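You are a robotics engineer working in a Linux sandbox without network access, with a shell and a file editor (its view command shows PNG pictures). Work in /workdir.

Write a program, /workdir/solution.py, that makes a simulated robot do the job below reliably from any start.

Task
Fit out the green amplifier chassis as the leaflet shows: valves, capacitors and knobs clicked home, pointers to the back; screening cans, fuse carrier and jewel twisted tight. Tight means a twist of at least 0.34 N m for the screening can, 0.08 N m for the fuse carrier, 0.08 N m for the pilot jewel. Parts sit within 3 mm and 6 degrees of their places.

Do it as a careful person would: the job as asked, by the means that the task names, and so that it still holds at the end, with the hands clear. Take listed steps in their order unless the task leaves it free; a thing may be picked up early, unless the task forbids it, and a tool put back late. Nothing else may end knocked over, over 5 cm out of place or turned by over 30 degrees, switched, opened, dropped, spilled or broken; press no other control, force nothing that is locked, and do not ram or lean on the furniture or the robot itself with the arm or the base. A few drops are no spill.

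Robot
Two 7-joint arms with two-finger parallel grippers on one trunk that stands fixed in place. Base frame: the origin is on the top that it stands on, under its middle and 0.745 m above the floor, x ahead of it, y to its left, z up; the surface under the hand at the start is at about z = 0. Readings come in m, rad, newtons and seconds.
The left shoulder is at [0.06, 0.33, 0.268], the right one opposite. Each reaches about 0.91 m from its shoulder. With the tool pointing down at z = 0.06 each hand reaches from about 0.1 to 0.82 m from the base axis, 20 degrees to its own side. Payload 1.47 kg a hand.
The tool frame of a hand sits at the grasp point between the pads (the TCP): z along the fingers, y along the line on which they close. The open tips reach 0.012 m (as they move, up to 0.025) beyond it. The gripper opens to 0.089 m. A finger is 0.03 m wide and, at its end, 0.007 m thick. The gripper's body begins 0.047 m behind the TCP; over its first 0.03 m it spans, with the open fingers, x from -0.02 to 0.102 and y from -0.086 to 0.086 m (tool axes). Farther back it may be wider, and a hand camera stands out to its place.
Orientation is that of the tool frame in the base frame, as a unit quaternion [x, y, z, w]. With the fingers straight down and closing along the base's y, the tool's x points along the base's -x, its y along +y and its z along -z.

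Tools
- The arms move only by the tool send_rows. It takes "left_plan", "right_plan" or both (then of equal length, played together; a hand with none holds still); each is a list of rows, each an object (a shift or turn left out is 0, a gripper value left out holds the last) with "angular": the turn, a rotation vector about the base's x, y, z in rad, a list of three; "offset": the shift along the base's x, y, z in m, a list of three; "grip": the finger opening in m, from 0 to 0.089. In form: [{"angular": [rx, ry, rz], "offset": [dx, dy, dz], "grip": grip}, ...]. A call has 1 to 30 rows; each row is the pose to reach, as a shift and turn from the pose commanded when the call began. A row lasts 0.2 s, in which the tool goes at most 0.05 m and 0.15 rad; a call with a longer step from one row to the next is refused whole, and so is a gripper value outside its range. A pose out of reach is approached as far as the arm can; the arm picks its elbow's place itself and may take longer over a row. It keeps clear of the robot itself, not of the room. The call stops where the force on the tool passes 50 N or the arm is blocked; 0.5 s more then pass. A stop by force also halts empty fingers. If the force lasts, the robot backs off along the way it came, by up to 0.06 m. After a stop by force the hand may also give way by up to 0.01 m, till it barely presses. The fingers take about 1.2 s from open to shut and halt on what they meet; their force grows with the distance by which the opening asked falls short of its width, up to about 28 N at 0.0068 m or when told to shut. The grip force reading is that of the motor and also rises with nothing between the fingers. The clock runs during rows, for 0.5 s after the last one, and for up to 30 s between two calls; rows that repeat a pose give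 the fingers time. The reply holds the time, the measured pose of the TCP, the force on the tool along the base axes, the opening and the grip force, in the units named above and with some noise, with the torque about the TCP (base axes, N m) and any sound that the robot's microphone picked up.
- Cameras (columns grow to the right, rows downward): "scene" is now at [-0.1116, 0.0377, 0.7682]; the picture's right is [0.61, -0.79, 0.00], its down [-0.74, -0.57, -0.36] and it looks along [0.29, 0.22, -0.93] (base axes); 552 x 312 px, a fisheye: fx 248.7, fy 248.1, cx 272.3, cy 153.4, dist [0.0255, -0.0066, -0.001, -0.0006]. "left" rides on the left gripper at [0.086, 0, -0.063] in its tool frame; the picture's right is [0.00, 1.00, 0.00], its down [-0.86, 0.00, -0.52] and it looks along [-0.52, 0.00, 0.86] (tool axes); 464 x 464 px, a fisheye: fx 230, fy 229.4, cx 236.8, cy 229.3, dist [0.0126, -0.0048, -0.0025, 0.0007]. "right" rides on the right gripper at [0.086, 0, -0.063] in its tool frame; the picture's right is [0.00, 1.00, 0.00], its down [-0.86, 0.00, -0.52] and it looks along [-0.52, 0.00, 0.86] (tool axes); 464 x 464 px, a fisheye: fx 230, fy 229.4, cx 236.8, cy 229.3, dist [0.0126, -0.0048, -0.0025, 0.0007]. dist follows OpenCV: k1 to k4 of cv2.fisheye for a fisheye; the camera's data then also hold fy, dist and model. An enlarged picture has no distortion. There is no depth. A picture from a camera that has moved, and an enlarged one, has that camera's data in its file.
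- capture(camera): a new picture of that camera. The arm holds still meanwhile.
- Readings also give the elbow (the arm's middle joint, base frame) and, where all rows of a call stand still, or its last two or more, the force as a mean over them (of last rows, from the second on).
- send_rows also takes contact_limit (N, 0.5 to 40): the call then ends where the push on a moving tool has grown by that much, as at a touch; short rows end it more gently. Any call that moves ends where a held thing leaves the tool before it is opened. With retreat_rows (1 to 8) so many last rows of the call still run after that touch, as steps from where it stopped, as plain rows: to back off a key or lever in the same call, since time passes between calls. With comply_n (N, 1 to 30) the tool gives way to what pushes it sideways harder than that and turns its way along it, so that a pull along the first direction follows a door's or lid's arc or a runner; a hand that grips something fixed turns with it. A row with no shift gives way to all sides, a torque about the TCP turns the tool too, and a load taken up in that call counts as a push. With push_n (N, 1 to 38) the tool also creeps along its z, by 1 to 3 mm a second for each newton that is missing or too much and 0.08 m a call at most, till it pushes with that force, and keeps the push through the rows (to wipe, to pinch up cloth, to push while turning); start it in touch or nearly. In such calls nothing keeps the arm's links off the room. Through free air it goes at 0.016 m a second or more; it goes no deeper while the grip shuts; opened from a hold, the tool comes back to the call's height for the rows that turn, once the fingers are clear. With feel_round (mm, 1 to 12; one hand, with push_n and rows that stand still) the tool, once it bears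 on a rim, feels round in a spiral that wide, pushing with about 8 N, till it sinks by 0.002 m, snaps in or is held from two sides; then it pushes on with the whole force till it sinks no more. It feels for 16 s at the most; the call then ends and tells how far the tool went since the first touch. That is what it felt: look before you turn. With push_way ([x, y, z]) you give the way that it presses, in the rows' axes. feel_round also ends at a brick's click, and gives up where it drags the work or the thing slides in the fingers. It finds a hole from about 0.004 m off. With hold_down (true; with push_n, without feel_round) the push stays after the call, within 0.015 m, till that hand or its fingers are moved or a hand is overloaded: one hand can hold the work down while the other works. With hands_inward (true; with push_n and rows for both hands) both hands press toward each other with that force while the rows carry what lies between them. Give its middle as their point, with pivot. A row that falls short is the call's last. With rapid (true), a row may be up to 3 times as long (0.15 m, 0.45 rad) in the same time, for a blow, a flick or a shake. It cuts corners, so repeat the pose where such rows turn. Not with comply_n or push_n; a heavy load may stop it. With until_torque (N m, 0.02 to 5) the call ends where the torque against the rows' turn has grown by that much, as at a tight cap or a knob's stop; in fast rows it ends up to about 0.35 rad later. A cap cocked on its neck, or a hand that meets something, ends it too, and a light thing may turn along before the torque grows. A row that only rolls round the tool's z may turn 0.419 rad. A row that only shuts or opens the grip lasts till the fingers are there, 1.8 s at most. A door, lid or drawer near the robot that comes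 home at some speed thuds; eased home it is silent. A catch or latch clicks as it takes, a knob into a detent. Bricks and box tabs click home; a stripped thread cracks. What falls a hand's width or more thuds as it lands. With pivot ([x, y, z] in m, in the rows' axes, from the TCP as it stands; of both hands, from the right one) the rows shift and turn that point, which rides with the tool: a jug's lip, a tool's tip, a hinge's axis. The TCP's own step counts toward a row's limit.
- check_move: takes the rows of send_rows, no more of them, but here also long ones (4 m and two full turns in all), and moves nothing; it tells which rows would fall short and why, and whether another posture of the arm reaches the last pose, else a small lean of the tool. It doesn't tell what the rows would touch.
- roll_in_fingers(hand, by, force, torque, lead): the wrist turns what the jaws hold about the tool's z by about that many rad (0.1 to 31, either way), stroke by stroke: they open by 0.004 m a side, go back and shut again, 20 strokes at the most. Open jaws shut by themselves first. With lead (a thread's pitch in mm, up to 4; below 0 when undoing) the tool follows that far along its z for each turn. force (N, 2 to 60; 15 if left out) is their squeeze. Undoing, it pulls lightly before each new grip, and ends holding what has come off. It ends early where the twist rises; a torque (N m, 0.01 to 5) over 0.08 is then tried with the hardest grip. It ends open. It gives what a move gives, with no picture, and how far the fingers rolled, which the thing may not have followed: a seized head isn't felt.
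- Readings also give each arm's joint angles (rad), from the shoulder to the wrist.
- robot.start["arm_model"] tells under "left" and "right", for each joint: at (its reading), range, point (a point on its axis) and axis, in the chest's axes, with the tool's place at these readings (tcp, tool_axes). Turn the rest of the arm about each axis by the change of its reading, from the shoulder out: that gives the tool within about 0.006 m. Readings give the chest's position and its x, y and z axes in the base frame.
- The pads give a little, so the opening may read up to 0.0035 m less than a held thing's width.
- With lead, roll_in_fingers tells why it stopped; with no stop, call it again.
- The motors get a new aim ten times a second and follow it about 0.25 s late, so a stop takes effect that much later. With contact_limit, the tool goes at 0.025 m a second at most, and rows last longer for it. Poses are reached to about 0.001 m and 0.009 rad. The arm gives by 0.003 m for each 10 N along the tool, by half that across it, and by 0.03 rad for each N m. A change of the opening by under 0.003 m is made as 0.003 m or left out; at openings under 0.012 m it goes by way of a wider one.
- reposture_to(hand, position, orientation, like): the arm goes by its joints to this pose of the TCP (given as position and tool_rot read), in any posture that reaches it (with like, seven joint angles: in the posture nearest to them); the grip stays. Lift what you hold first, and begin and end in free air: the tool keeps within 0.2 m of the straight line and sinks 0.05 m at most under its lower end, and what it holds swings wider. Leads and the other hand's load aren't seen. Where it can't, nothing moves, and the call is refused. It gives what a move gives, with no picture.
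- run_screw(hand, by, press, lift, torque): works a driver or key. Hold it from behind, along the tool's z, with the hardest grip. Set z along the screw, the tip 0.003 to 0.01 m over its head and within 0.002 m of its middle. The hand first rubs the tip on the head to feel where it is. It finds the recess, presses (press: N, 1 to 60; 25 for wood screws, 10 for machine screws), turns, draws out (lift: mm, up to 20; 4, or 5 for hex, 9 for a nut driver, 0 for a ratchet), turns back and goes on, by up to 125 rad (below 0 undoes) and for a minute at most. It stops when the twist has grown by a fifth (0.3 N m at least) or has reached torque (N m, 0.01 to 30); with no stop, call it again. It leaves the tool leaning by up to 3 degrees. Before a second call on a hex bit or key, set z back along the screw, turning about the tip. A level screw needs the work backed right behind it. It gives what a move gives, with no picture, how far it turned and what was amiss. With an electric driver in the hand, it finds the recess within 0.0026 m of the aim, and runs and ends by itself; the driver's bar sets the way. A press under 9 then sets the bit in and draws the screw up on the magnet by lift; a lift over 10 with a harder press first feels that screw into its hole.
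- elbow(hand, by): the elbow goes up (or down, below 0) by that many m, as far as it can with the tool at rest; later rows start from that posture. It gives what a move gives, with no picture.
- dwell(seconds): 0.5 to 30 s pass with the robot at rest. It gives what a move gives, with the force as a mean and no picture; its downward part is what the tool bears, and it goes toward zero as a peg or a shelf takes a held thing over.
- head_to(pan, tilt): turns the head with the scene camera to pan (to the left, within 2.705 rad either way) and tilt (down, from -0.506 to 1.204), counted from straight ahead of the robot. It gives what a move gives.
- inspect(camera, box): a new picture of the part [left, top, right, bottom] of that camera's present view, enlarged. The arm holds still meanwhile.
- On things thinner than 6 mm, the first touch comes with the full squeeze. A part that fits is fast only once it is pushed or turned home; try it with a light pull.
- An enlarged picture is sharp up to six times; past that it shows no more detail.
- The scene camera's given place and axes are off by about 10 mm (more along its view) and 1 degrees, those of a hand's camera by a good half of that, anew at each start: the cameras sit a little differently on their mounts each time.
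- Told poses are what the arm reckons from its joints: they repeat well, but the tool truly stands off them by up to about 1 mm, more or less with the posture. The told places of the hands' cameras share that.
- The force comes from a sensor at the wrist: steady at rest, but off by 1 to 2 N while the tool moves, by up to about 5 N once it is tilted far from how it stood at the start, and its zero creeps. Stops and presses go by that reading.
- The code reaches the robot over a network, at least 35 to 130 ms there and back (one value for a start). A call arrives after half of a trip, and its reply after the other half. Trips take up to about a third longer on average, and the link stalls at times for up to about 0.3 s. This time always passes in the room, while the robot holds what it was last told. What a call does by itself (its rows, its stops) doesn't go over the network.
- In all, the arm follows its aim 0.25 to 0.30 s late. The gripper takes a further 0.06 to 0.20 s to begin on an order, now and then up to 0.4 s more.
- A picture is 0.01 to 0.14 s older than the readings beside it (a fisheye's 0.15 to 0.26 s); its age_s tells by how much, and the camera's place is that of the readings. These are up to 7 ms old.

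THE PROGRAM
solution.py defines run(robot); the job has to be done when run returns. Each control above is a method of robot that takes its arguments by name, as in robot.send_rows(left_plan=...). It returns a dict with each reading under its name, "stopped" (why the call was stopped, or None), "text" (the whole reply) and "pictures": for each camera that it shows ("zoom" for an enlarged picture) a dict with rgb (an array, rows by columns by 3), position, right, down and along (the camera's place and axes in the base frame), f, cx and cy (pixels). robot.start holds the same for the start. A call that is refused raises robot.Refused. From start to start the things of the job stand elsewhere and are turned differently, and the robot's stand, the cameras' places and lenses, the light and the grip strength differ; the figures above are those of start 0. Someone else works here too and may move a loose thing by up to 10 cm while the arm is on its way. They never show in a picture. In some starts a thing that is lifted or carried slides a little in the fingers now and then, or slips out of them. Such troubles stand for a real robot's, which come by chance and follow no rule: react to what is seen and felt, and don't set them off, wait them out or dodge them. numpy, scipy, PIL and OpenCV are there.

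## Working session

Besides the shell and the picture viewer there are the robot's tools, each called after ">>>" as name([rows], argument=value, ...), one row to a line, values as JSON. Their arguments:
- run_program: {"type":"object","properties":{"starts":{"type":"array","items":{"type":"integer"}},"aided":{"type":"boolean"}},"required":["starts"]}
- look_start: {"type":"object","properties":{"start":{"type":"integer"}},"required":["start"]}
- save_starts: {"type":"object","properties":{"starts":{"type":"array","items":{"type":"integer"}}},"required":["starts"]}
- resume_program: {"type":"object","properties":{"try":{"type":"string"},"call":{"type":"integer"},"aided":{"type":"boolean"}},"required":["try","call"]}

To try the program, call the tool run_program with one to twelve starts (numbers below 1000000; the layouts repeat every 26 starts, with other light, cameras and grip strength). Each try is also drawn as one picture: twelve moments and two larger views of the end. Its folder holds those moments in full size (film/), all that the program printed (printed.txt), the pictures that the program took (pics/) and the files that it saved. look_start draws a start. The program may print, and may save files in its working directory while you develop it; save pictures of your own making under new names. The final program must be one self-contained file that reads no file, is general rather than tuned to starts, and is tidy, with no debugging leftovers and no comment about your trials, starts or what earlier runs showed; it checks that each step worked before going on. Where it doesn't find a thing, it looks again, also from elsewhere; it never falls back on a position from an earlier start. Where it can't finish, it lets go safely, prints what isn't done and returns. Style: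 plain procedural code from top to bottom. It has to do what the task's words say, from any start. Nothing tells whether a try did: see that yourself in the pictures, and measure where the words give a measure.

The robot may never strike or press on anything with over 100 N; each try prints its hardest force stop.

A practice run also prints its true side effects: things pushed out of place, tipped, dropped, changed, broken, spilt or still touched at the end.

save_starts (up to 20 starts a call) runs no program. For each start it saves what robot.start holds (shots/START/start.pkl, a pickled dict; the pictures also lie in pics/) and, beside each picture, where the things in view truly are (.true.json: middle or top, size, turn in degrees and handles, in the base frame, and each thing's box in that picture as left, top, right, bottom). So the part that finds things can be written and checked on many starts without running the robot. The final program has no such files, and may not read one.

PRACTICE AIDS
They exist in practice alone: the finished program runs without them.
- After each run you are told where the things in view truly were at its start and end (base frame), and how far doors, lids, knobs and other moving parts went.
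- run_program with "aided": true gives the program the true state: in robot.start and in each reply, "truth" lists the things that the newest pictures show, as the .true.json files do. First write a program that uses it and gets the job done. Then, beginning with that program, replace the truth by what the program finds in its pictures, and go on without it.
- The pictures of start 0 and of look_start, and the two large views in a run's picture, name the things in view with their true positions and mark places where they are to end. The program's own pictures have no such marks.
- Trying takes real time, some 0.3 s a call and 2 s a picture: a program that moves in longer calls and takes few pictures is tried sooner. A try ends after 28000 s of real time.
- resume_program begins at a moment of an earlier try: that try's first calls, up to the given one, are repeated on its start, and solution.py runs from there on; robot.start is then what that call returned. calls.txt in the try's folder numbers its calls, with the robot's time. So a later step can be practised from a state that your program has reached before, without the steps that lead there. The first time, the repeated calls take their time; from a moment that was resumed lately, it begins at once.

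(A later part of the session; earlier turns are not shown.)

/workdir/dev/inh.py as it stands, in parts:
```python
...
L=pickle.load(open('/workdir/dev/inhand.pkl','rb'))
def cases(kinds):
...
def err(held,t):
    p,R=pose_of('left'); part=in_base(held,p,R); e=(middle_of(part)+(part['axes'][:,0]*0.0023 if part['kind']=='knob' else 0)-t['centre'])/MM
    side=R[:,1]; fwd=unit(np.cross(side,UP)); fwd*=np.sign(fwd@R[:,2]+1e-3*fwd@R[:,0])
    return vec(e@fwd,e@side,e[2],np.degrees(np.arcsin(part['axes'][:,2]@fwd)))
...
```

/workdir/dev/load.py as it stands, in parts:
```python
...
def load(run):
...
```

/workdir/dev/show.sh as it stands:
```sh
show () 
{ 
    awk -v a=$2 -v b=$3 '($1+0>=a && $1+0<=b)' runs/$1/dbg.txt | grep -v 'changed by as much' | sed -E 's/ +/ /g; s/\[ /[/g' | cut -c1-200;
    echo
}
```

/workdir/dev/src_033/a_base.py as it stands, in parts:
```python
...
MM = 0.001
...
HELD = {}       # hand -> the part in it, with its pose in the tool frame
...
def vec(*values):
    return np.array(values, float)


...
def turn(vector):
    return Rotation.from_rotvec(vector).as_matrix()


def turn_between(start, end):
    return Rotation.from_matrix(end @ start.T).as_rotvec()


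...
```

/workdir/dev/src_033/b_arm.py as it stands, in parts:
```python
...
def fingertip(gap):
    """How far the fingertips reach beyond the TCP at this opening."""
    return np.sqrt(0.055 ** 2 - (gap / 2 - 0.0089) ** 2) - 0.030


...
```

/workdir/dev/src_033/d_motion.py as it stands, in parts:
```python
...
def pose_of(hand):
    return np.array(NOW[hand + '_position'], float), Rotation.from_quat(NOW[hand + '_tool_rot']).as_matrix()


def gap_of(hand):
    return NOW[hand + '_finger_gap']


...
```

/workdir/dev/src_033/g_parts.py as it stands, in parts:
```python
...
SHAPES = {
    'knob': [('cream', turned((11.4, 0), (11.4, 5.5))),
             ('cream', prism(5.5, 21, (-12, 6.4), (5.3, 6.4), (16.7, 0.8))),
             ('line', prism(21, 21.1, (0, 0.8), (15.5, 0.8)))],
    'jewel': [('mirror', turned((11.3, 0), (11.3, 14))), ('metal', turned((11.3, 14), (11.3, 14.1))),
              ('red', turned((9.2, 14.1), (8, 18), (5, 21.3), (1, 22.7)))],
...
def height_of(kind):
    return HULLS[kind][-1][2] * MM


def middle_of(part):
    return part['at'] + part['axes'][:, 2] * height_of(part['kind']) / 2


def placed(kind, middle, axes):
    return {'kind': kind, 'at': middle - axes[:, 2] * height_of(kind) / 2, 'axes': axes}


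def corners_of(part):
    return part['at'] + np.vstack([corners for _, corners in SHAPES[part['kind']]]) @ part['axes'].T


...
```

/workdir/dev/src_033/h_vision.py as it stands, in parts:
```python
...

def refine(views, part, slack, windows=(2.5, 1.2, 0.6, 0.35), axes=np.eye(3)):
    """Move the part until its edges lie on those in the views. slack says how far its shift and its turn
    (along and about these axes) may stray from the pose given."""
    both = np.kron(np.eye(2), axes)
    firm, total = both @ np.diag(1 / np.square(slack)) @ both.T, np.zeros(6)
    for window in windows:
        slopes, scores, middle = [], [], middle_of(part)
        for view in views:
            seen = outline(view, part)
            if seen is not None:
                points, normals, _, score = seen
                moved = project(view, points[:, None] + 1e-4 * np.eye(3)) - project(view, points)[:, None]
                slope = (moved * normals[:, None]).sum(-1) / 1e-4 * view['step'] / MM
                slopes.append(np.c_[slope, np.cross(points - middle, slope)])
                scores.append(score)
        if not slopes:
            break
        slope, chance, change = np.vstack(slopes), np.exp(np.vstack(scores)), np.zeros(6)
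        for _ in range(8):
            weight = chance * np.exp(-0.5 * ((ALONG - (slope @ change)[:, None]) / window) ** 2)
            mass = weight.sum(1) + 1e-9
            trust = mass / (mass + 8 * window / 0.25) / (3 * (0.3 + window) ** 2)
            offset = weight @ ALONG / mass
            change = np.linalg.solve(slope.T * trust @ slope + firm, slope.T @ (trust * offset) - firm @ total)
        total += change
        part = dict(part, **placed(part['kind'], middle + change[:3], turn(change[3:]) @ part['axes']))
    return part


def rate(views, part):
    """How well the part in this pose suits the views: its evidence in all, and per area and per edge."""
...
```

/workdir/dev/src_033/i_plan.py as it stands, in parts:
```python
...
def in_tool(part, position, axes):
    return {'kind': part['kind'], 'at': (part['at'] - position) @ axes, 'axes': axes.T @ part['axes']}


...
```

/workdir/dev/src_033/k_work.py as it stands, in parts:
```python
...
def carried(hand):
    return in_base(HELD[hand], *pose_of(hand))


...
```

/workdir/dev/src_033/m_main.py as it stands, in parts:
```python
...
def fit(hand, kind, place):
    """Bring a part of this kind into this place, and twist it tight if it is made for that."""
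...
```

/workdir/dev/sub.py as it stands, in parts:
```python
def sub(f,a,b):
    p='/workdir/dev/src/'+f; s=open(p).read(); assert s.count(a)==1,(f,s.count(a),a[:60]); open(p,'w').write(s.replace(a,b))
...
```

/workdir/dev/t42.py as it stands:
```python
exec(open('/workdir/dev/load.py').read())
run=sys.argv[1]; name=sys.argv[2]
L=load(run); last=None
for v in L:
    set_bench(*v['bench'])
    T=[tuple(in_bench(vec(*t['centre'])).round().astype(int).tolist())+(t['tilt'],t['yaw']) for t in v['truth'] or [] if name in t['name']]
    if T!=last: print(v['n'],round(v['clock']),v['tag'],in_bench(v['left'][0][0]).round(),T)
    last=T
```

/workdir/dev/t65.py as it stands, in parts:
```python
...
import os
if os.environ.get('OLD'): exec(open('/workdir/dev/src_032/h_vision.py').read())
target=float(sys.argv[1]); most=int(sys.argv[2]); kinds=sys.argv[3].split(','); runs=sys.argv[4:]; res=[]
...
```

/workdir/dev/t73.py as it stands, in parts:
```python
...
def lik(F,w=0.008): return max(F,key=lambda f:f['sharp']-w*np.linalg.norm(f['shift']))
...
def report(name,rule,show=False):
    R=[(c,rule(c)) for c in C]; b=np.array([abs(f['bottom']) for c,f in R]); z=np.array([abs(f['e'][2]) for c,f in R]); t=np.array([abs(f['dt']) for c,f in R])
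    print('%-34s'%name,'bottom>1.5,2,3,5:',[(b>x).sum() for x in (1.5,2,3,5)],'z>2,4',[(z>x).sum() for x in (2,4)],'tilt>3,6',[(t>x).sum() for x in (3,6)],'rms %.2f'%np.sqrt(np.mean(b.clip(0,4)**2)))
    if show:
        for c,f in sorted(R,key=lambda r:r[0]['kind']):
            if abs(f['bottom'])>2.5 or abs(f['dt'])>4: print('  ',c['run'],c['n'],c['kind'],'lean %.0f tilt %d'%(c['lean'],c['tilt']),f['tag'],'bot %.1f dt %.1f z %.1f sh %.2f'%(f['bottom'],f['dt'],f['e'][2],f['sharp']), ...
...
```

```bash
cd /workdir; . dev/show.sh; show 033_start60 240 600 | grep -v '^ *[0-9]* [0-9.]* press 6' | cut -c1-175; show 033_start52 570 584
```

```text
 244 323.3 before knob [232. 53. 22.] sc 3194 col 2.66 sh 0.97 err [0.4 0.5 -0.5] tilt 0/0 shift [0.3 0.3 0. ]
 246 328.8 gripped 12.7 of 12.8 [0.2, 0.5, 0.7] off [-0.82 -0.46 0.06]
 250 336.4 SWING left dq 1.63 err 0.05 [5.1 -3.8 5.4] stopped (left hand): the held thing left the tool; the commanded pose is now the measured one
 250 336.4 travel failed 0 2 [0.12 -0.39 0.22 2.72 0.08 0.81 2.57] [0.14 -0.4 0.17 2.74 0.09 0.8 2.59]
 251 339.0 SLIPPED at [79. -56. 132.]
 251 339.0 INSERT FAILED
 267 353.2 CHASSIS 4 24 (array([0.09, -0.35, 0.22]), np.float64(0.02896929549568178))
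 270 356.6 examine 0 knob [78. -52. 78.] sc -915 col -2.39 sh 0.45 err [-35.6 -18.8 4.2] tilt 88/100
 274 363.2 examine 1 knob [78. -52. 81.] sc -2407 col -2.38 sh 0.43 err [-35.7 -18.9 6.5] tilt 95/100
 274 363.2 not there: knob [79. -56. 79.]
 285 375.2 examine 0 knob [41. -43. 72.] sc 3093 col 2.83 sh 0.96 err [-1.5 0.2 0.2] tilt 99/100
 289 380.0 examine 1 knob [41. -42. 74.] sc 6443 col 2.73 sh 0.99 err [-0.2 -0.1 0.8] tilt 99/100
 289 380.0 fit plan [285. -182. 10.] cost 1.5 lean 22
 293 390.3 SWING left dq 0.42 err 1.41 [-0.4 -0.1 0.4] 
 300 399.9 before knob [284. -181. 11.] sc 3175 col 2.99 sh 0.99 err [0.5 -0.4 -0.5] tilt 0/0 shift [0.7 0. 0. ]
 302 404.2 gripped 13.3 of 12.8 [0.4, 0.5, 0.6] off [-0.21 -0.04 0.16]
 306 411.8 STOP send_rows stopped in row 1 (left hand): the arm was blocked (arm near the robot's body); the commanded pose is now the measured one
 306 411.8 travel failed 0 5 [0.85 0.02 1.24 2.83 2.31 -0.65 -0.08] [-0.91 -0.26 1.3 2.4 0.08 1.17 2.64]
 307 414.7 STOP send_rows stopped in row 2 (left hand): the arm was blocked (arm near the robot's body); the commanded pose is now the measured one
 307 414.7 travel failed 1 5 [0.84 0. 1.25 2.83 2.28 -0.72 -0.08] [-0.91 -0.26 1.3 2.4 0.08 1.17 2.64]
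 318 431.2 in hand knob [80. -63. 104.] sc 2078 col 1.42 sh 0.97 err [0. 0.1 0.9] tilt 1/0 | moved [0.7 0. 1.5] rot [0.1 0.5 -0. ] was sh 0.75 err [-0.6 0.1 -0.7] tilt 0/0
 323 442.0 press 14 at [79.5 -62.4 65.2] [-1.2, 0.3, 14.0] 
 324 444.2 press 26 at [79.7 -63.1 63.9] [-6.3, 2.1, 28.8] heard: snap
 326 446.8 STEP knob (32, -62) ref 18 cpu 141
 326 446.8 rest plan knob [354. -35. 22.] cost 0.1 -> [440. 30. 13.] [-0.1 0.3 1. ]
 332 457.4 before knob [354. -35. 22.] sc 3307 col 2.35 sh 0.97 err [0.2 0.2 -0.5] tilt 0/0 shift [-0.4 0.2 0. ]
 334 462.7 gripped 28.9 of 28.7 [0.5, 0.6, 0.4] off [0.14 0.33 0.81]
 339 470.4 put down [-0.16 0.16 1.05] [0.5, 0.4, 1.2]
 345 476.8 examine 0 knob [442. 33. 14.] sc 3109 col 2.86 sh 0.99 err [0.1 -0.1 2.6] tilt 0/0
 348 480.8 examine 1 knob [442. 34. 10.] sc 5538 col 2.70 sh 0.89 err [0.5 -0.2 -0.5] tilt 0/0
 348 480.8 fit plan [442. 34. 10.] cost 2.2 lean 23
 353 489.7 before knob [441. 34. 11.] sc 3098 col 2.99 sh 0.97 err [1.2 0.3 -0.5] tilt 0/0 shift [0.7 0.4 0. ]
 355 493.9 gripped 13.3 of 12.8 [0.3, 0.9, 1.0] off [0.39 -0.36 -0.34]
 364 508.2 in hand knob [32. -61. 106.] sc 941 col 0.16 sh 0.92 err [-0.9 -0.3 1.7] tilt 1/0 | moved [-0.9 -0.1 0.2] rot [0.1 -0.6 -0.1] was sh 0.88 err [0.1 -0.3 1.5] tilt 0/
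 368 516.5 press 14 at [31.8 -61.1 75.5] [0.8, 0.8, 11.7] 
 370 517.4 in hand knob [33. -62. 90.] sc 1036 col 0.42 sh 0.91 err [-1.1 -0.5 1.1] tilt 1/0 | moved [-1. -0.1 0.3] rot [0.1 -0.6 -0.2] was sh 0.88 err [-0.1 -0.5 0.8] tilt 1/
 374 525.5 press 14 at [31.4 -61.5 76.9] [-0.5, 2.3, 14.8] 
 376 526.3 in hand knob [33. -64. 90.] sc 1096 col 0.46 sh 0.93 err [-1.7 -0.8 1.4] tilt 1/0 | moved [-0.4 -0.1 0.3] rot [0. -0.2 -0.2] was sh 0.92 err [-1.3 -0.7 1.1] tilt 0/
 380 535.2 press 14 at [31.8 -60.1 75.7] [-0.5, 2.3, 14.6] 
 382 536.2 in hand knob [33. -61. 90.] sc 1084 col 0.49 sh 0.91 err [-1.4 -0.7 1.7] tilt 1/0 | moved [-0.5 -0. 0.4] rot [0.1 -0.2 -0.1] was sh 0.90 err [-0.9 -0.7 1.3] tilt 1/
 386 544.3 press 14 at [32.2 -63.9 76.9] [-0.3, 1.4, 14.8] 
 388 545.2 in hand knob [34. -65. 90.] sc 1136 col 0.48 sh 0.94 err [-1.3 -1. 1.9] tilt 1/0 | moved [-0.5 -0. 0.4] rot [0.1 -0.3 -0.2] was sh 0.93 err [-0.8 -0.9 1.5] tilt 1/0
 392 553.3 press 14 at [29.6 -61.9 77. ] [-0.2, 0.7, 13.0] 
 394 554.2 in hand knob [31. -64. 90.] sc 1164 col 0.54 sh 0.93 err [-1.1 -0.5 1.4] tilt 1/0 | moved [-0.4 -0.1 0.3] rot [0. -0.4 -0.2] was sh 0.91 err [-0.6 -0.5 1.1] tilt 1/
 398 562.2 press 14 at [34.2 -61.1 76.9] [0.7, 0.5, 12.1] 
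 400 564.2 INSERT FAILED
 409 578.1 put down [-0.21 -0.76 5.76] [0.2, 0.6, 1.4]
 428 597.1 CHASSIS 4 21 (array([0.02, 0.21, 0.59]), np.float64(0.14087735229531984))
 431 600.8 examine 0 knob [444. 33. 15.] sc 3173 col 2.98 sh 1.00 err [-0.4 -0.5 4. ] tilt 0/0
 434 607.6 examine 1 knob [444. 33. 10.] sc 5684 col 2.78 sh 0.89 err [-0.1 -0.4 -0.5] tilt 0/0
 434 607.6 fit plan [444. 33. 10.] cost 2.1 lean 22
 439 617.5 before knob [443. 33. 11.] sc 3320 col 2.99 sh 1.00 err [0.6 0.3 -0.5] tilt 0/0 shift [0.7 0.8 0. ]
 441 622.7 gripped 0.0 of 12.8 [0.6, 0.4, 0.3] off [-0.2 0.22 -0.24]
 442 624.2 pick failed [-0.2 0.22 -0.34] [0.4, 0.1, 0.5]
 446 628.7 examine 0 knob [444. 33. 10.] sc -2380 col -3.00 sh 0.15 err [78.1 -46.4 -0.5] tilt 0/0
 450 634.3 examine 1 knob [445. 33. 10.] sc -5124 col -3.00 sh 0.16 err [77.3 -47. -0.5] tilt 0/0
 450 634.3 not there: knob [444. 33. 10.]
 460 644.5 examine 0 knob [466. -55. 10.] sc 3269 col 2.95 sh 0.98 err [-0.4 0.3 -0.5] tilt 0/0
 464 653.9 examine 1 knob [466. -54. 10.] sc 6276 col 2.80 sh 0.94 err [0.5 0.2 -0.5] tilt 0/0
 464 653.9 rest plan knob [466. -54. 10.] cost 0.5 -> [460. 10. 13.] [-0.2 -0.2 1. ]
 467 659.9 before knob [467. -55. 11.] sc 2788 col 2.90 sh 0.96 err [-0.4 -0.3 -0.5] tilt 0/0 shift [-0.9 -0.5 0. ]
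 469 666.0 gripped 12.7 of 12.8 [1.4, 0.9, 3.7] off [-0.62 0.25 -0.09]
 474 673.7 put down [0.24 0.69 -0.04] [0.6, 0.5, 1.3]
 479 681.0 examine 0 knob [457. 9. 13.] sc 3193 col 2.97 sh 1.00 err [-0.4 -0. 2.4] tilt 1/0
 482 685.7 examine 1 knob [457. 9. 10.] sc 6353 col 2.93 sh 0.97 err [-0.2 -0.1 -0.5] tilt 0/0
 482 685.7 fit plan [457. 9. 10.] cost 2.4 lean 22
 487 698.1 before knob [457. 9. 10.] sc 3376 col 2.96 sh 0.99 err [0.2 0.2 -0.5] tilt 0/0 shift [0.5 0.3 0. ]
 488 700.1 pick failed [0.12 -0.21 21.56] [0.4, 0.3, 0.5]
 493 708.3 examine 0 knob [457. 9. 10.] sc 3217 col 2.99 sh 1.00 err [-0.4 0.1 -0.5] tilt 0/0
 496 715.2 examine 1 knob [457. 9. 10.] sc 6312 col 2.91 sh 0.97 err [-0.2 0. -0.5] tilt 0/0
 496 715.2 rest plan knob [41. -42. 74.] cost 1.6 -> [360. 50. 27.] [0.4 0.4 0.8]
 501 725.7 before knob [47. -36. 74.] sc 1882 col 1.61 sh 0.79 err [-0.7 -8.5 0.9] tilt 99/107 shift [-0.4 -8.2 0.2]
 504 729.8 examine 0 knob [41. -42. 75.] sc 3395 col 2.92 sh 0.99 err [-0.3 -0.3 2.5] tilt 106/107
 507 733.8 examine 1 knob [41. -42. 73.] sc 6439 col 2.84 sh 0.97 err [-0.5 -0.3 1.5] tilt 107/107
 507 733.8 rest plan knob [457. 9. 10.] cost -0.1 -> [460. 110. 12.] [-0.1 0.1 1. ]
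 511 742.2 before knob [457. 9. 11.] sc 3747 col 2.96 sh 0.98 err [-0.4 0.4 -0.5] tilt 0/0 shift [-0.2 0.3 0. ]
 513 747.5 gripped 28.9 of 28.7 [0.4, 0.1, 0.6] off [0.55 0.19 0.01]
 518 754.4 put down [-0.09 -0.11 0.27] [0.3, 0.2, 0.9]
 523 759.5 examine 0 knob [460. 110. 10.] sc 3149 col 3.00 sh 1.00 err [-0.3 -0.2 -0.5] tilt 0/0
 526 764.3 examine 1 knob [460. 111. 10.] sc 5634 col 2.84 sh 0.88 err [0.3 -0.3 -0.5] tilt 0/0
 526 764.3 rest plan knob [460. 111. 10.] cost 0.0 -> [460. 10. 12.] [-0.1 0. 1. ]
 530 773.8 before knob [460. 110. 11.] sc 3712 col 2.96 sh 0.97 err [-0.9 -0. -0.5] tilt 0/0 shift [-1.2 0.3 0. ]
 532 779.0 gripped 28.9 of 28.7 [1.0, 0.1, 0.6] off [-0.23 -0.21 -0.79]
 537 786.2 put down [0.34 -0.47 -1.03] [0.3, 0.0, 0.9]
 542 793.5 examine 0 knob [461. 10. 10.] sc 3200 col 3.00 sh 1.00 err [-0.4 -0.2 -0.5] tilt 0/0
 545 799.5 examine 1 knob [461. 10. 10.] sc 6117 col 2.84 sh 0.93 err [-0.3 -0.4 -0.5] tilt 0/0
 545 799.5 rest plan knob [41. -42. 73.] cost 2.2 -> [320. 30. 28.] [0.2 0.5 0.8]
 550 808.6 before knob [41. -41. 73.] sc 3044 col 2.04 sh 0.98 err [-0.1 -1.1 1.5] tilt 107/107 shift [0.4 -0.8 0. ]
 552 813.9 gripped 29.3 of 28.8 [0.1, -0.3, 1.4] off [-0.73 -0.19 0.13]
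 558 823.2 put down [0.28 0.02 1.06] [0.2, -0.4, 1.4]
 563 828.7 examine 0 knob [327. 33. 22.] sc 3039 col 3.00 sh 0.99 err [-0.4 0.8 -0.5] tilt 0/0
 566 832.8 examine 1 knob [327. 33. 22.] sc 4756 col 1.86 sh 0.86 err [-0.1 0.7 -0.5] tilt 0/0
 566 832.8 fit plan [461. 10. 10.] cost 0.2 lean 0
 570 839.1 before knob [460. 10. 11.] sc 3290 col 2.97 sh 0.96 err [0.2 -0.1 -0.5] tilt 0/0 shift [0.5 0.3 0. ]
 572 844.4 gripped 13.3 of 12.8 [0.7, 0.3, 0.6] off [-0.4 0.05 0.26]
 578 853.2 in hand knob [32. -60. 104.] sc 1737 col 1.15 sh 0.93 err [-1.6 0.1 1.2] tilt 0/1 | moved [-1.5 0.1 1.6] rot [-0. 0.2 0.1] was sh 0.91 err [-0.1 0.1 -0.4] tilt 0/1
 582 861.5 press 14 at [31.7 -61.7 66.1] [1.7, 0.6, 13.5] 
 583 863.8 press 26 at [31.8 -61.9 65. ] [-4.8, 1.3, 26.7] heard: snap
 585 866.7 STEP knob (-16, -62) ref 22 cpu 188
 585 866.7 fit plan [327. 33. 22.] cost 0.2 lean 0
 591 874.2 before knob [327. 33. 22.] sc 3313 col 2.73 sh 0.99 err [-0.1 0.4 -0.5] tilt 0/0 shift [0. -0.3 0. ]
 593 879.2 gripped 12.7 of 12.8 [0.7, 0.4, 0.7] off [0.3 -0.02 -0.54]
 599 887.7 in hand knob [-16. -62. 104.] sc 1322 col 0.55 sh 0.95 err [-1. 0.4 0.7] tilt 1/0 | moved [-0.2 -0. 0.5] rot [0.1 1.3 0.2] was sh 0.95 err [-0.9 0.4 0.2] tilt 0/0

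 571 1032.0 in hand capacitor [19. 52. 128.] sc 4425 col 0.55 sh 0.97 err [1. 0.7 0.3] tilt 0/0 | moved [0.9 0. 0.3] rot [0.3 0.2 -0. ] was sh 0.91 err [0.2 0.7 -0. ] tilt 0/0
 573 1035.8 press 6 at [19.4 51.8 65.7] [0.2, 0.1, -1.1] 
 574 1038.1 press 6 at [19.4 51.9 64.8] [0.6, 0.1, 5.2] 
 575 1040.4 press 14 at [19.3 52.2 64.7] [0.1, 0.6, 11.8] 
 576 1042.6 press 26 at [19.4 52. 63.1] [-8.2, 2.5, 25.0] heard: snap
 578 1045.6 STEP small valve (39, -8) ref 7 cpu 178
 578 1045.6 fit plan [-223. -5. 49.] cost -0.8 lean 0
 580 1049.0 HEARD send_rows heard: pop
 584 1053.8 before small valve [-223. -5. 49.] sc 2242 col 1.64 sh 0.96 err [0.3 -1.4 -0. ] tilt 0/0 shift [-0.1 -0.3 0. ]
```

```bash
cd /workdir; . dev/show.sh; show 033_start52 555 584; sed -n 574,584p runs/033_start52/calls.txt; grep -l "heard: pop" runs/0[23]*/dbg.txt; grep -h "HEARD" runs/0[23]*/dbg.txt | sed -E 's/^ *[0-9]+ +[0-9.]+ +//' | sort | uniq -c; python3 dev/t42.py 033_start52 capacitor | cut -c1-200 | tail; cat dev/src/b_arm.py | sed -n 60,101p
```

```text
 556 1008.8 examine 0 capacitor [-182. -208. 35.] sc 6238 col 2.64 sh 0.99 err [0.1 0.3 0. ] tilt 0/0 vote 3.5
 559 1012.8 examine 1 capacitor [-181. -208. 35.] sc 14031 col 2.19 sh 0.99 err [-0.5 -0.6 0. ] tilt 0/0 vote 6.9
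 559 1012.8 fit plan [-181. -208. 35.] cost -1.0 lean 0
 563 1018.6 before capacitor [-181. -207. 35.] sc 4956 col 1.01 sh 0.97 err [-0.2 -0.7 0.1] tilt 0/0 shift [0.3 -0.2 0.1]
 565 1023.8 gripped 34.8 of 34.6 [0.4, -0.8, 0.2] off [0.36 0.58 0.35]
 571 1032.0 in hand capacitor [19. 52. 128.] sc 4425 col 0.55 sh 0.97 err [1. 0.7 0.3] tilt 0/0 | moved [0.9 0. 0.3] rot [0.3 0.2 -0. ] was sh 0.91 err [0.2 0.7 -0. ] tilt 0/0
 573 1035.8 press 6 at [19.4 51.8 65.7] [0.2, 0.1, -1.1] 
 574 1038.1 press 6 at [19.4 51.9 64.8] [0.6, 0.1, 5.2] 
 575 1040.4 press 14 at [19.3 52.2 64.7] [0.1, 0.6, 11.8] 
 576 1042.6 press 26 at [19.4 52. 63.1] [-8.2, 2.5, 25.0] heard: snap
 578 1045.6 STEP small valve (39, -8) ref 7 cpu 178
 578 1045.6 fit plan [-223. -5. 49.] cost -0.8 lean 0
 580 1049.0 HEARD send_rows heard: pop
 584 1053.8 before small valve [-223. -5. 49.] sc 2242 col 1.64 sh 0.96 err [0.3 -1.4 -0. ] tilt 0/0 shift [-0.1 -0.3 0. ]

574 1038.1 s send_rows
575 1040.4 s send_rows
576 1042.6 s send_rows
577 1044.5 s send_rows
578 1045.6 s send_rows
579 1047.4 s send_rows
580 1049.0 s send_rows
581 1050.3 s reposture_to
582 1052.7 s reposture_to
583 1053.8 s dwell
584 1054.0 s inspect
runs/033_start52/dbg.txt
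      3 HEARD reposture_to heard: thud
      1 HEARD send_rows heard: pop
101 68 tile [ 351. -199.  303.] [(-398, 45, 29, 90, -149.0), (-387, -50, 29, 90, -77.0)]
395 603 close [391.  -1. 110.] [(-398, 45, 29, 90, -149.0), (-388, -49, 29, 90, -77.0)]
508 927 close [189. 121. 148.] [(-398, 45, 29, 90, -149.0), (239, 71, 29, 90, 135.0)]
525 956 close [-32.  38. 145.] [(-398, 45, 29, 90, -149.0), (-37, 52, 128, 0, 162.0)]
539 982 close [-369.   73.  116.] [(-398, 45, 29, 90, -149.0), (-37, 52, 98, 0, 162.0)]
556 1009 close [-130. -261.  155.] [(-181, -208, 35, 0, 165.0), (-37, 52, 98, 0, 162.0)]
571 1032 close [ 18.  52. 145.] [(18, 52, 128, 0, 163.0), (-37, 52, 98, 0, 162.0)]
584 1054 close [-223.   -4.  144.] [(19, 52, 99, 0, 163.0), (-37, 52, 98, 0, 162.0)]

def follow(hand, joints, position, axes):
    """The posture in which the arm arrives when rows lead it to a pose nearby, or None."""
    for _ in range(25):
        p, r = forward(hand, joints + np.vstack([np.zeros(7), 1e-5 * np.eye(7)]))[:2]
        error = np.r_[position - p[0], 0.3 * turn_between(r[0], axes)]
        if np.linalg.norm(error) < 3e-4:
            return joints if within_limits(joints) else None
        spin = (r[1:] @ r[0].T)[:, [2, 0, 1], [1, 2, 0]]
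        slope = np.c_[p[1:] - p[0], 0.3 * spin].T / 1e-5
        step = slope.T @ np.linalg.solve(slope @ slope.T + 1e-4 * np.eye(6), error)
        joints = joints + step * min(1.0, 0.25 / np.abs(step).max())
    return None


def fingertip(gap):
    """How far the fingertips reach beyond the TCP at this opening."""
    return np.sqrt(0.055 ** 2 - (gap / 2 - 0.0089) ** 2) - 0.030


def hand_balls(gap):
    """The gripper as balls (x, y, z, radius) in the tool frame."""
    tip, half = fingertip(gap) / MM, gap / 2 / MM
    balls = [(0, 0, -130, 39), (0, 0, -165, 42), (-44, 0, -100, 24), (88, 0, -83, 27), (55, 0, -112, 14)]
    for s in (1, -1):
        balls += [(x, s * (half + y), tip, 0) for x in (-15, -5, 5, 15) for y in (0, 6)]
        balls += [(x, s * (half + 3.5), tip - z, 3.5) for x in (-11.5, 11.5) for z in (7, 16, 26, 38)]
        balls += [(x, s * (half + 5.5), tip - z, 5.5) for x in (-4, 4) for z in (14, 25)]
        balls += [(0, s * (half + 10), -20, 11), (0, s * (half + 20), -38, 14), (0, s * (half + 30), -57, 16),
                  (0, s * 32, -70, 24), (0, s * 11, -70, 24), (0, s * 24, -100, 31), (0, s * 40, -165, 18)]
    return np.array(balls) * MM


def arm_balls(hand, joints):
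    """The arm from the flange back to the elbow, as centres (..., n, 3) and radii."""
    position, axes, elbow, wrist, along = forward(hand, joints)
    centres = [position - back * axes[..., 2] for back in (0.205, 0.25)]
    centres += [wrist - back * along for back in (0, 0.07, 0.14, 0.21, 0.28)]
    centres += [elbow, elbow + 0.25 * (SHOULDER[hand] - elbow)]
    return np.stack(centres, -2), vec(50, 55, 70, 62, 56, 58, 66, 82, 68) * MM
```

```bash
cd /workdir; cat dev/src/l_twist.py; grep -n "set_grip\|grip_to" dev/src/*.py | cut -c1-140; cat dev/ends.py | cut -c1-200
```

```text
# ---------------------------------------------------------------- twisting

TWIST_GRIP = {'jewel': 5, 'fuse': 21, 'can': 55}        # mm up the part at which the fingertips hold it


def grip_from_above(hand, part, yaws, sweep):
    """Take hold of a part that stands in its place, with room to turn it clockwise."""
    width = 2 * max(radius for radius, _, _ in HULLS[part['kind']]) * MM
    position = part['at'] + (TWIST_GRIP[part['kind']] * MM + fingertip(width)) * UP
    balls, solids, ways = hand_balls(width + 0.008), obstacles(hand, [part]), []
    for yaw in yaws:
        axes = about_z(BENCH['yaw'] + yaw) @ about_y(np.pi)
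        way = way_in(hand, position, axes, balls, solids, [0.05 * UP])
        if way:
            joints = way['joints'] + np.linspace(0, sweep, 7)[:, None] * JOINT_SIGN[hand] * np.eye(7)[6]
            if within_limits(joints).all():
                room = room_for(position, axes @ about_z(vec(0, sweep)), balls, solids).min()
                ways.append(dict(way, cost=way['cost'] - 100 * min(room, 0.005)))
    if not ways:
        return False
    way = min(ways, key=lambda way: way['cost'])
    grip_to(hand, width + 0.008)
    if not travel(hand, way['joints'], (position + way['back'], way['axes'])):
        bar(way)
        return False
    if slide(hand, position, way['axes'], step=0.02, contact_limit=6):
        NOW['idle torque'] = NOW[hand + '_torque'][2]
        set_grip(hand, 0)
        dbg('  gripped for the twist %.1f of %.1f' % (gap_of(hand) / MM, width / MM), NOW[hand + '_ft_force'], joints_of(hand))
        if abs(gap_of(hand) - width) < 0.003:
            return True
        set_grip(hand, width + 0.008)
    back_out(hand, position + way['back'] - pose_of(hand)[0])
    return False


def screw_in(hand, part):
    """Roll the jewel or the fuse carrier in the fingers until the twist rises."""
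    if not any(grip_from_above(hand, part, np.arange(12) * np.pi / 6, 1.0) for _ in range(4)):
        return False
    tight = False
    for _ in range(5):
        reply = call('roll_in_fingers', hand=hand, by=8.0, lead=1.5, torque=0.12, force=15)
        dbg('  roll', in_bench(pose_of(hand)[0]).round(1), reply['text'].split('chest axes')[-1][60:].replace('\n', ' | ')[-200:])
        tight = 'twist' in reply['text']
        if tight:
            break
    back_out(hand, 0.05 * UP)
    return tight


def roll(hand, angle, **options):
    """Turn the tool clockwise, seen from above. True if the twist reached the limit given."""
    rows = [{'angular': [0, 0, -0.125 * k]} for k in range(1, round(angle / 0.125) + 1)]
    return 'torque' in (send(hand, rows, **options)['stopped'] or '')


def twist_can(hand, part):
    """Turn the can clockwise, pressing it down at first, until the wrist feels more than the twist asked.
    The wrist springs back when it stops, so a short turn follows before the fingers open."""
    strokes = 0
    for _ in range(9):
        if not grip_from_above(hand, part, np.radians([45, 225, 35, 215, 55, 235]), 1.75):
            continue
        load, tight = NOW[hand + '_torque'][2] - NOW['idle torque'], False
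        R0 = pose_of(hand)[1]
        if strokes:
            tight = roll(hand, 1.25, until_torque=max(0.05, max(0.36, 0.4 - 0.01 * strokes) - load))
            dbg('  stroke turned %.2f' % turn_between(R0, pose_of(hand)[1])[2], dbg_yaw(hand, part))
            roll(hand, 0.5)
        else:
            roll(hand, 1.75, until_torque=0.45, push_n=5)
        dbg('  twist', strokes, 'load %.2f turned %.2f tq %.2f' % (load, turn_between(R0, pose_of(hand)[1])[2], NOW[hand + '_torque'][2] - NOW['idle torque']), in_bench(pose_of(hand)[0]).round(1), 'TIGHT' if tight else '', dbg_yaw(hand, part))
        set_grip(hand, 0.038)
        back_out(hand, 0.05 * UP)
        if tight:
            return True
        strokes += 1
    return False


dev/src/d_motion.py:30:def set_grip(hand, gap):
dev/src/k_work.py:24:def grip_to(hand, gap):
dev/src/k_work.py:26:        set_grip(hand, gap)
dev/src/k_work.py:63:    grip_to(hand, found['gap'])
dev/src/k_work.py:72:        set_grip(hand, 0)
dev/src/k_work.py:79:        set_grip(hand, min(0.089, max(found['gap'], gap_of(hand) + 0.006)))
dev/src/k_work.py:110:    set_grip(hand, min(0.089, HELD[hand]['width'] + LET_GO))
dev/src/k_work.py:184:    set_grip(hand, 0)
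dev/src/l_twist.py:22:    grip_to(hand, width + 0.008)
dev/src/l_twist.py:28:        set_grip(hand, 0)
dev/src/l_twist.py:32:        set_grip(hand, width + 0.008)
dev/src/l_twist.py:74:        set_grip(hand, 0.038)
exec(open('/workdir/dev/load.py').read())
for f in sorted(glob.glob('/workdir/runs/%s*/log.pkl'%sys.argv[1])):
    L=pickle.load(open(f,'rb')); out={}
    v=L[-1]; set_bench(*v['bench'])
    for v in L[-6:]:
        for t in v['truth'] or []:
            x,y,z=in_bench(np.array(t['centre']))
            if abs(x)<160 and abs(y)<85 and 70<z<112: out[(t['name'].split()[-1][:3],round(x/10),round(y/10))]=t['tilt']
    print(f.split('/')[-2],len(out),{k:t for k,t in out.items() if t>1})
```

```bash
cd /workdir; cat > /tmp/e.py <<'EOF'
exec(open('/workdir/dev/sub.py').read())
sub('h_vision.py','''def refine(views, part, slack, windows=(2.5, 1.2, 0.6, 0.35), axes=np.eye(3)):
    """Move the part until its edges lie on those in the views. slack says how far its shift and its turn
    (along and about these axes) may stray from the pose given."""''','''def refine(views, part, slack, axes=np.eye(3), pivot=None):
    """Move the part until its edges lie on those in the views. slack says how far its shift and its turn
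    (along these axes, and about them at its middle or the pivot) may stray from the pose given."""''')
sub('h_vision.py','''    for window in windows:
        slopes, scores, middle = [], [], middle_of(part)
''','''    for window in (2.5, 1.2, 0.6, 0.35):
        slopes, scores, middle = [], [], middle_of(part) if pivot is None else pivot
''')
sub('h_vision.py','''        part = dict(part, **placed(part['kind'], middle + change[:3], turn(change[3:]) @ part['axes']))
    return part
''','''        part = shifted(part, change[:3], turn(change[3:]), middle)
    return part
''')
sub('g_parts.py','''def corners_of(part):''','''def shifted(part, shift, spin, pivot):
    return dict(part, at=pivot + shift + spin @ (part['at'] - pivot), axes=spin @ part['axes'])


def corners_of(part):''')
EOF
python3 /tmp/e.py; grep -n "refine(" dev/src/*.py | cut -c1-170
cat > dev/t74.py <<'EOF'
exec(open('/workdir/dev/inh.py').read().split("if __name__")[0])
half=int(sys.argv[1]); L=L[half::2]; out=[]
for v,t,view in cases(list(SHAPES)):
    part,(position,axes)=carried('left'),pose_of('left')
    if t['tilt']>90: continue
    h=height_of(part['kind'])/2/MM; e0=err(HELD['left'],t); sg=np.sign(-e0[0]) if t['tilt']>2 or part['kind']=='footed valve' else 0
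    def rec(fit,tag):
        e=err(in_tool(fit,position,axes),t); true_tilt=-sg*t['tilt']
        return dict(tag=tag,sharp=fit['sharp'],score=fit['score'],colour=fit['colour'],e=e,dt=e[3]-true_tilt,bottom=e[0]-h*np.radians(e[3]-true_tilt),shift=(middle_of(fit)-middle_of(part))@axes/MM,rot=np.degrees(turn_between(part['axes'],fit['axes'])@axes[:,1]))
    pads=position+(fingertip(gap_of('left'))-0.012)*axes[:,2]
    F=[rec(rate([view],part),'was')]
    for x,z in ((0,0),(5,0),(-5,0),(0,6),(0,-6)):
        F.append(rec(rate([view],refine([view],shifted(part,axes@vec(x,0,z)*MM,np.eye(3),pads),(0.003,0.0005,0.003,0.02,0.02,0.02),axes)),'slid'))
    for a in (0,0.2,-0.2,0.45,-0.45):
        F.append(rec(rate([view],refine([view],shifted(part,0,turn(a*axes[:,1]),pads),(0.0008,0.0005,0.0008,0.02,0.15,0.02),axes,pads)),'pivot'))
    out.append(dict(run=v['run'],n=v['n'],first=v['first'],kind=part['kind'],lean=np.degrees(np.arccos(min(1,-axes[2,2]))),tilt=t['tilt'],F=F))
    v.pop('rgb')
pickle.dump(out,open('/workdir/dev/ii%d.pkl'%half,'wb')); print(len(out))
EOF
export OMP_NUM_THREADS=1; (python3 dev/t74.py 0 > dev/a.txt 2>&1 &); timeout 570 python3 dev/t74.py 1 > dev/b.txt 2>&1; sleep 15; cat dev/a.txt dev/b.txt | cut -c1-200
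```

```text
dev/src/h_vision.py:237:def refine(views, part, slack, axes=np.eye(3), pivot=None):
dev/src/j_stock.py:56:            found += [rate([view], refine([view], pose, (0.01, 0.01, 0.002, 0.1, 0.1, 0.3))) for pose in poses]
dev/src/j_stock.py:112:    fits = [rate(views, settled(refine(views, pose, (0.01, 0.01, 0.004, 0.2, 0.2, 0.3))))
dev/src/j_stock.py:114:    fits += [rate(views, refine(views, pose, (3e-4, 3e-4, 1e-4, 1e-3, 1e-3, 1e-3))) for pose in in_rack(kind, middle, 0.03)]
dev/src/j_stock.py:161:    rivals = [rate(views, refine(views, pose, (0.01, 0.01, 0.006, 0.2, 0.2, 0.3))) for pose in poses]
dev/src/k_work.py:53:    fit = rate([view], refine([view], part, (0.003, 0.003, 0.0003, 0.01, 0.01, 0.1)))
dev/src/k_work.py:128:        return rate([view], refine([view], start, (0.003, 0.0005, 0.003, 0.02, 0.15, 0.02), axes=axes))
505
506
```

```bash
cd /workdir; cat > dev/t75.py <<'EOF'
exec(open('/workdir/dev/t73.py').read().split("if __name__")[0])
A=pickle.load(open('/workdir/dev/ii0.pkl','rb'))+pickle.load(open('/workdir/dev/ii1.pkl','rb'))
def parts(c):
    F=c['F']; return F[0],lik([f for f in F if f['tag']=='slid']),lik([f for f in F if f['tag']=='pivot'],0.004)
def mk(ms,mp):
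    def rule(c):
        w,s,p=parts(c)
        return max([(w['sharp'],0,w),(s['sharp']-ms,1,s),(p['sharp']-mp,2,p)])[2]
    return rule
for first in (True,False):
    C=[c for c in A if c['first']==first]; print(first,len(C))
    report('was',lambda c:c['F'][0])
    for ms in (0.04,0.06,0.09):
        for d in (-0.02,0,0.02,0.05,1): report(str((ms,ms+d)),mk(ms,ms+d))
C=A
for c in sorted(A,key=lambda c:(not c['first'],c['kind'])):
    w,s,p=parts(c)
    if c['tilt']>3 and (c['first'] or abs(w['bottom'])>3) : print(c['run'],c['n'],'F'*c['first'],c['kind'],'tilt',c['tilt'],*['| %s b %.1f dt %.0f sh %.2f'%(f['tag'],f['bottom'],f['dt'],f['sharp']) for f in (w,s,p)])
EOF
python3 dev/t75.py | cut -c1-170 | head -90
```

```text
True 927
was                                bottom>1.5,2,3,5: [141, 77, 34, 12] z>2,4 [56, 10] tilt>3,6 [29, 9] rms 1.18
(0.04, 0.02)                       bottom>1.5,2,3,5: [187, 129, 60, 26] z>2,4 [20, 2] tilt>3,6 [113, 41] rms 1.40
(0.04, 0.04)                       bottom>1.5,2,3,5: [147, 91, 33, 14] z>2,4 [22, 1] tilt>3,6 [54, 18] rms 1.20
(0.04, 0.06)                       bottom>1.5,2,3,5: [125, 63, 21, 10] z>2,4 [20, 1] tilt>3,6 [27, 8] rms 1.08
(0.04, 0.09)                       bottom>1.5,2,3,5: [124, 62, 19, 9] z>2,4 [18, 0] tilt>3,6 [25, 6] rms 1.07
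(0.04, 1.04)                       bottom>1.5,2,3,5: [124, 62, 18, 8] z>2,4 [18, 0] tilt>3,6 [26, 9] rms 1.06
(0.06, 0.039999999999999994)       bottom>1.5,2,3,5: [162, 105, 47, 20] z>2,4 [19, 2] tilt>3,6 [85, 30] rms 1.30
(0.06, 0.06)                       bottom>1.5,2,3,5: [136, 77, 29, 11] z>2,4 [22, 1] tilt>3,6 [41, 11] rms 1.15
(0.06, 0.08)                       bottom>1.5,2,3,5: [120, 60, 21, 10] z>2,4 [20, 1] tilt>3,6 [25, 8] rms 1.07
(0.06, 0.11)                       bottom>1.5,2,3,5: [120, 60, 20, 9] z>2,4 [18, 0] tilt>3,6 [24, 6] rms 1.07
(0.06, 1.06)                       bottom>1.5,2,3,5: [121, 61, 20, 8] z>2,4 [18, 0] tilt>3,6 [25, 9] rms 1.07
(0.09, 0.06999999999999999)        bottom>1.5,2,3,5: [138, 83, 35, 16] z>2,4 [21, 3] tilt>3,6 [61, 19] rms 1.19
(0.09, 0.09)                       bottom>1.5,2,3,5: [133, 69, 24, 11] z>2,4 [21, 3] tilt>3,6 [35, 10] rms 1.11
(0.09, 0.11)                       bottom>1.5,2,3,5: [120, 56, 20, 9] z>2,4 [19, 3] tilt>3,6 [23, 6] rms 1.06
(0.09, 0.14)                       bottom>1.5,2,3,5: [123, 59, 22, 9] z>2,4 [17, 2] tilt>3,6 [25, 7] rms 1.07
(0.09, 1.09)                       bottom>1.5,2,3,5: [123, 59, 21, 8] z>2,4 [17, 2] tilt>3,6 [25, 9] rms 1.07
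False 84
was                                bottom>1.5,2,3,5: [61, 57, 47, 30] z>2,4 [4, 0] tilt>3,6 [34, 17] rms 3.14
(0.04, 0.02)                       bottom>1.5,2,3,5: [52, 44, 34, 21] z>2,4 [5, 1] tilt>3,6 [28, 17] rms 2.77
(0.04, 0.04)                       bottom>1.5,2,3,5: [51, 45, 36, 23] z>2,4 [5, 1] tilt>3,6 [28, 19] rms 2.80
(0.04, 0.06)                       bottom>1.5,2,3,5: [56, 52, 41, 24] z>2,4 [4, 0] tilt>3,6 [31, 18] rms 2.94
(0.04, 0.09)                       bottom>1.5,2,3,5: [58, 54, 43, 24] z>2,4 [4, 0] tilt>3,6 [33, 18] rms 2.98
(0.04, 1.04)                       bottom>1.5,2,3,5: [58, 54, 43, 24] z>2,4 [4, 1] tilt>3,6 [33, 18] rms 2.98
(0.06, 0.039999999999999994)       bottom>1.5,2,3,5: [51, 44, 35, 21] z>2,4 [5, 1] tilt>3,6 [28, 17] rms 2.78
(0.06, 0.06)                       bottom>1.5,2,3,5: [54, 50, 40, 26] z>2,4 [5, 0] tilt>3,6 [31, 18] rms 2.93
(0.06, 0.08)                       bottom>1.5,2,3,5: [56, 53, 41, 25] z>2,4 [5, 0] tilt>3,6 [31, 17] rms 2.96
(0.06, 0.11)                       bottom>1.5,2,3,5: [58, 55, 43, 25] z>2,4 [5, 0] tilt>3,6 [33, 17] rms 3.00
(0.06, 1.06)                       bottom>1.5,2,3,5: [58, 55, 43, 25] z>2,4 [5, 1] tilt>3,6 [33, 17] rms 3.00
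(0.09, 0.06999999999999999)        bottom>1.5,2,3,5: [57, 50, 40, 24] z>2,4 [5, 0] tilt>3,6 [31, 16] rms 2.95
(0.09, 0.09)                       bottom>1.5,2,3,5: [55, 50, 40, 25] z>2,4 [5, 0] tilt>3,6 [30, 17] rms 2.94
(0.09, 0.11)                       bottom>1.5,2,3,5: [56, 52, 42, 26] z>2,4 [5, 0] tilt>3,6 [31, 17] rms 2.98
(0.09, 0.14)                       bottom>1.5,2,3,5: [58, 54, 44, 26] z>2,4 [5, 0] tilt>3,6 [33, 17] rms 3.02
(0.09, 1.09)                       bottom>1.5,2,3,5: [58, 54, 44, 26] z>2,4 [5, 1] tilt>3,6 [33, 17] rms 3.02
/023_start5 262 F can tilt 4 | was b -3.5 dt 4 sh 0.64 | slid b -1.7 dt 4 sh 0.88 | pivot b 0.7 dt -1 sh 0.87
033_start59 593 F can tilt 11 | was b -9.8 dt 11 sh 0.41 | slid b -14.2 dt 12 sh 0.91 | pivot b -6.1 dt 5 sh 0.99
033_start59 697 F can tilt 12 | was b -11.6 dt 12 sh 0.54 | slid b -13.8 dt 12 sh 0.94 | pivot b -5.2 dt 5 sh 1.00
/023_start6 352 F can tilt 5 | was b -4.8 dt 5 sh 0.72 | slid b -2.7 dt 5 sh 0.94 | pivot b 0.5 dt -2 sh 0.94
/024_start7 817 F can tilt 31 | was b -26.3 dt 31 sh 0.38 | slid b -34.2 dt 30 sh 0.81 | pivot b -8.7 dt 7 sh 0.84
030_start33 585 F can tilt 30 | was b -25.3 dt 30 sh 0.25 | slid b -31.6 dt 28 sh 0.79 | pivot b -0.9 dt 0 sh 0.82
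032_start53 960 F capacitor tilt 5 | was b -5.7 dt 5 sh 0.80 | slid b -0.5 dt 5 sh 0.96 | pivot b 3.5 dt -7 sh 0.92
024_start11 825 F footed valve tilt 4 | was b -4.8 dt 4 sh 0.72 | slid b -0.3 dt 3 sh 0.91 | pivot b 0.8 dt -1 sh 0.94
024_start11 930 F footed valve tilt 4 | was b -4.9 dt 4 sh 0.72 | slid b -1.1 dt 2 sh 0.95 | pivot b 0.5 dt -1 sh 0.95
032_start53 1372 F footed valve tilt 8 | was b -8.6 dt 8 sh 0.63 | slid b -9.9 dt 10 sh 0.85 | pivot b -14.7 dt 13 sh 0.84
033_start53 762 F footed valve tilt 6 | was b -8.0 dt 6 sh 0.78 | slid b -9.9 dt 8 sh 0.89 | pivot b -12.0 dt 10 sh 0.90
033_start67 835 F footed valve tilt 4 | was b -5.9 dt 4 sh 0.82 | slid b -2.1 dt 2 sh 0.91 | pivot b 0.6 dt -2 sh 0.94
026_start44 471 F fuse tilt 26 | was b 8.0 dt -26 sh 0.51 | slid b 12.5 dt -26 sh 0.98 | pivot b 6.7 dt -16 sh 0.94
032_start75 523 F fuse tilt 4 | was b 1.7 dt -4 sh 0.70 | slid b 2.1 dt -5 sh 0.95 | pivot b 2.8 dt -6 sh 0.95
026_start44 383 F fuse tilt 10 | was b -4.0 dt 10 sh 0.85 | slid b -1.2 dt 10 sh 0.90 | pivot b -0.0 dt 0 sh 0.98
032_start29 366 F fuse tilt 4 | was b 2.3 dt -4 sh 0.68 | slid b 1.6 dt -5 sh 0.99 | pivot b 2.1 dt -6 sh 0.99
030_start30 381 F jewel tilt 7 | was b -2.9 dt 7 sh 0.79 | slid b -2.3 dt 7 sh 0.91 | pivot b -8.3 dt 23 sh 0.96
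032_start53 347 F knob tilt 4 | was b 1.9 dt -4 sh 0.80 | slid b 3.0 dt -4 sh 0.92 | pivot b 3.2 dt -7 sh 0.92
030_start48 304 F knob tilt 4 | was b -1.2 dt 4 sh 0.76 | slid b 0.2 dt 4 sh 0.93 | pivot b 0.9 dt -1 sh 0.90
/024_start2 822 F small valve tilt 4 | was b 5.3 dt -4 sh 0.94 | slid b 6.0 dt -4 sh 0.93 | pivot b 5.6 dt -4 sh 0.94
032_start55 579  can tilt 4 | was b -3.8 dt 3 sh 0.95 | slid b -3.2 dt 3 sh 0.95 | pivot b -3.3 dt 3 sh 0.95
033_start59 609  can tilt 5 | was b -6.3 dt 5 sh 0.99 | slid b -6.1 dt 5 sh 0.99 | pivot b -6.1 dt 5 sh 0.99
033_start59 630  can tilt 4 | was b -5.5 dt 4 sh 0.99 | slid b -5.2 dt 4 sh 0.99 | pivot b -5.1 dt 4 sh 1.00
033_start59 706  can tilt 9 | was b -10.5 dt 9 sh 0.98 | slid b -9.8 dt 8 sh 0.98 | pivot b -9.2 dt 8 sh 0.99
033_start59 716  can tilt 9 | was b -11.2 dt 9 sh 0.99 | slid b -11.4 dt 9 sh 0.99 | pivot b -11.2 dt 9 sh 0.99
032_start52 749  can tilt 4 | was b -5.4 dt 3 sh 0.92 | slid b -4.8 dt 3 sh 0.93 | pivot b -4.3 dt 2 sh 0.94
032_start55 551  can tilt 4 | was b -4.2 dt 3 sh 0.95 | slid b -3.6 dt 3 sh 0.96 | pivot b -3.4 dt 3 sh 0.96
033_start59 598  can tilt 12 | was b -13.8 dt 12 sh 0.94 | slid b -12.4 dt 11 sh 0.95 | pivot b -11.6 dt 10 sh 0.96
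033_start59 618  can tilt 5 | was b -6.4 dt 5 sh 0.99 | slid b -6.2 dt 5 sh 0.99 | pivot b -6.1 dt 5 sh 0.99
033_start59 641  can tilt 4 | was b -4.9 dt 3 sh 0.98 | slid b -4.8 dt 4 sh 0.99 | pivot b -4.6 dt 4 sh 0.99
033_start59 701  can tilt 10 | was b -12.6 dt 10 sh 0.97 | slid b -12.0 dt 9 sh 0.98 | pivot b -11.8 dt 9 sh 0.99
033_start59 711  can tilt 9 | was b -10.6 dt 9 sh 0.97 | slid b -11.0 dt 9 sh 0.98 | pivot b -8.8 dt 7 sh 0.98
033_start59 721  can tilt 10 | was b -10.9 dt 9 sh 0.98 | slid b -10.8 dt 9 sh 0.98 | pivot b -8.7 dt 7 sh 0.99
026_start44 657  capacitor tilt 7 | was b 5.2 dt -8 sh 0.95 | slid b 5.2 dt -8 sh 0.95 | pivot b 5.6 dt -8 sh 0.95
030_start45 372  capacitor tilt 15 | was b 13.3 dt -15 sh 0.55 | slid b 14.0 dt -15 sh 0.86 | pivot b 8.7 dt -8 sh 0.92
030_start45 384  capacitor tilt 12 | was b 13.5 dt -12 sh 0.90 | slid b 13.4 dt -12 sh 0.90 | pivot b 13.9 dt -12 sh 0.90
030_start45 396  capacitor tilt 12 | was b 13.9 dt -13 sh 0.90 | slid b 13.6 dt -13 sh 0.89 | pivot b 14.2 dt -13 sh 0.89
033_start65 430  capacitor tilt 9 | was b -6.8 dt 8 sh 0.65 | slid b -8.1 dt 7 sh 0.95 | pivot b -4.4 dt 4 sh 0.94
033_start65 442  capacitor tilt 10 | was b -9.8 dt 9 sh 0.83 | slid b -10.3 dt 9 sh 0.93 | pivot b -7.5 dt 7 sh 0.93
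033_start65 454  capacitor tilt 8 | was b -8.5 dt 7 sh 0.94 | slid b -8.2 dt 7 sh 0.93 | pivot b -8.0 dt 7 sh 0.93
026_start44 663  capacitor tilt 7 | was b 4.8 dt -8 sh 0.96 | slid b 4.8 dt -8 sh 0.96 | pivot b 6.1 dt -9 sh 0.95
030_start45 378  capacitor tilt 21 | was b 17.5 dt -22 sh 0.53 | slid b 17.6 dt -22 sh 0.79 | pivot b 9.9 dt -10 sh 0.92
030_start45 390  capacitor tilt 12 | was b 12.4 dt -12 sh 0.90 | slid b 12.2 dt -12 sh 0.90 | pivot b 12.7 dt -12 sh 0.89
033_start65 436  capacitor tilt 10 | was b -8.3 dt 10 sh 0.58 | slid b -10.7 dt 9 sh 0.95 | pivot b -3.7 dt 3 sh 0.93
033_start65 448  capacitor tilt 7 | was b -7.4 dt 6 sh 0.90 | slid b -6.9 dt 6 sh 0.94 | pivot b -8.1 dt 7 sh 0.94
026_start26 844  footed valve tilt 4 | was b 7.1 dt -5 sh 0.72 | slid b 3.1 dt -4 sh 0.84 | pivot b 0.7 dt 0 sh 0.86
026_start26 838  footed valve tilt 4 | was b 7.0 dt -5 sh 0.74 | slid b 3.1 dt -4 sh 0.85 | pivot b 0.2 dt 1 sh 0.87
026_start26 850  footed valve tilt 4 | was b 7.4 dt -5 sh 0.70 | slid b 3.1 dt -4 sh 0.84 | pivot b 0.3 dt 1 sh 0.86
026_start43 773  footed valve tilt 4 | was b 3.9 dt -4 sh 0.82 | slid b 2.4 dt -3 sh 0.86 | pivot b -0.0 dt -0 sh 0.88
033_start37 730  footed valve tilt 4 | was b -5.0 dt 3 sh 0.78 | slid b -3.2 dt 2 sh 0.87 | pivot b -1.9 dt -0 sh 0.88
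```

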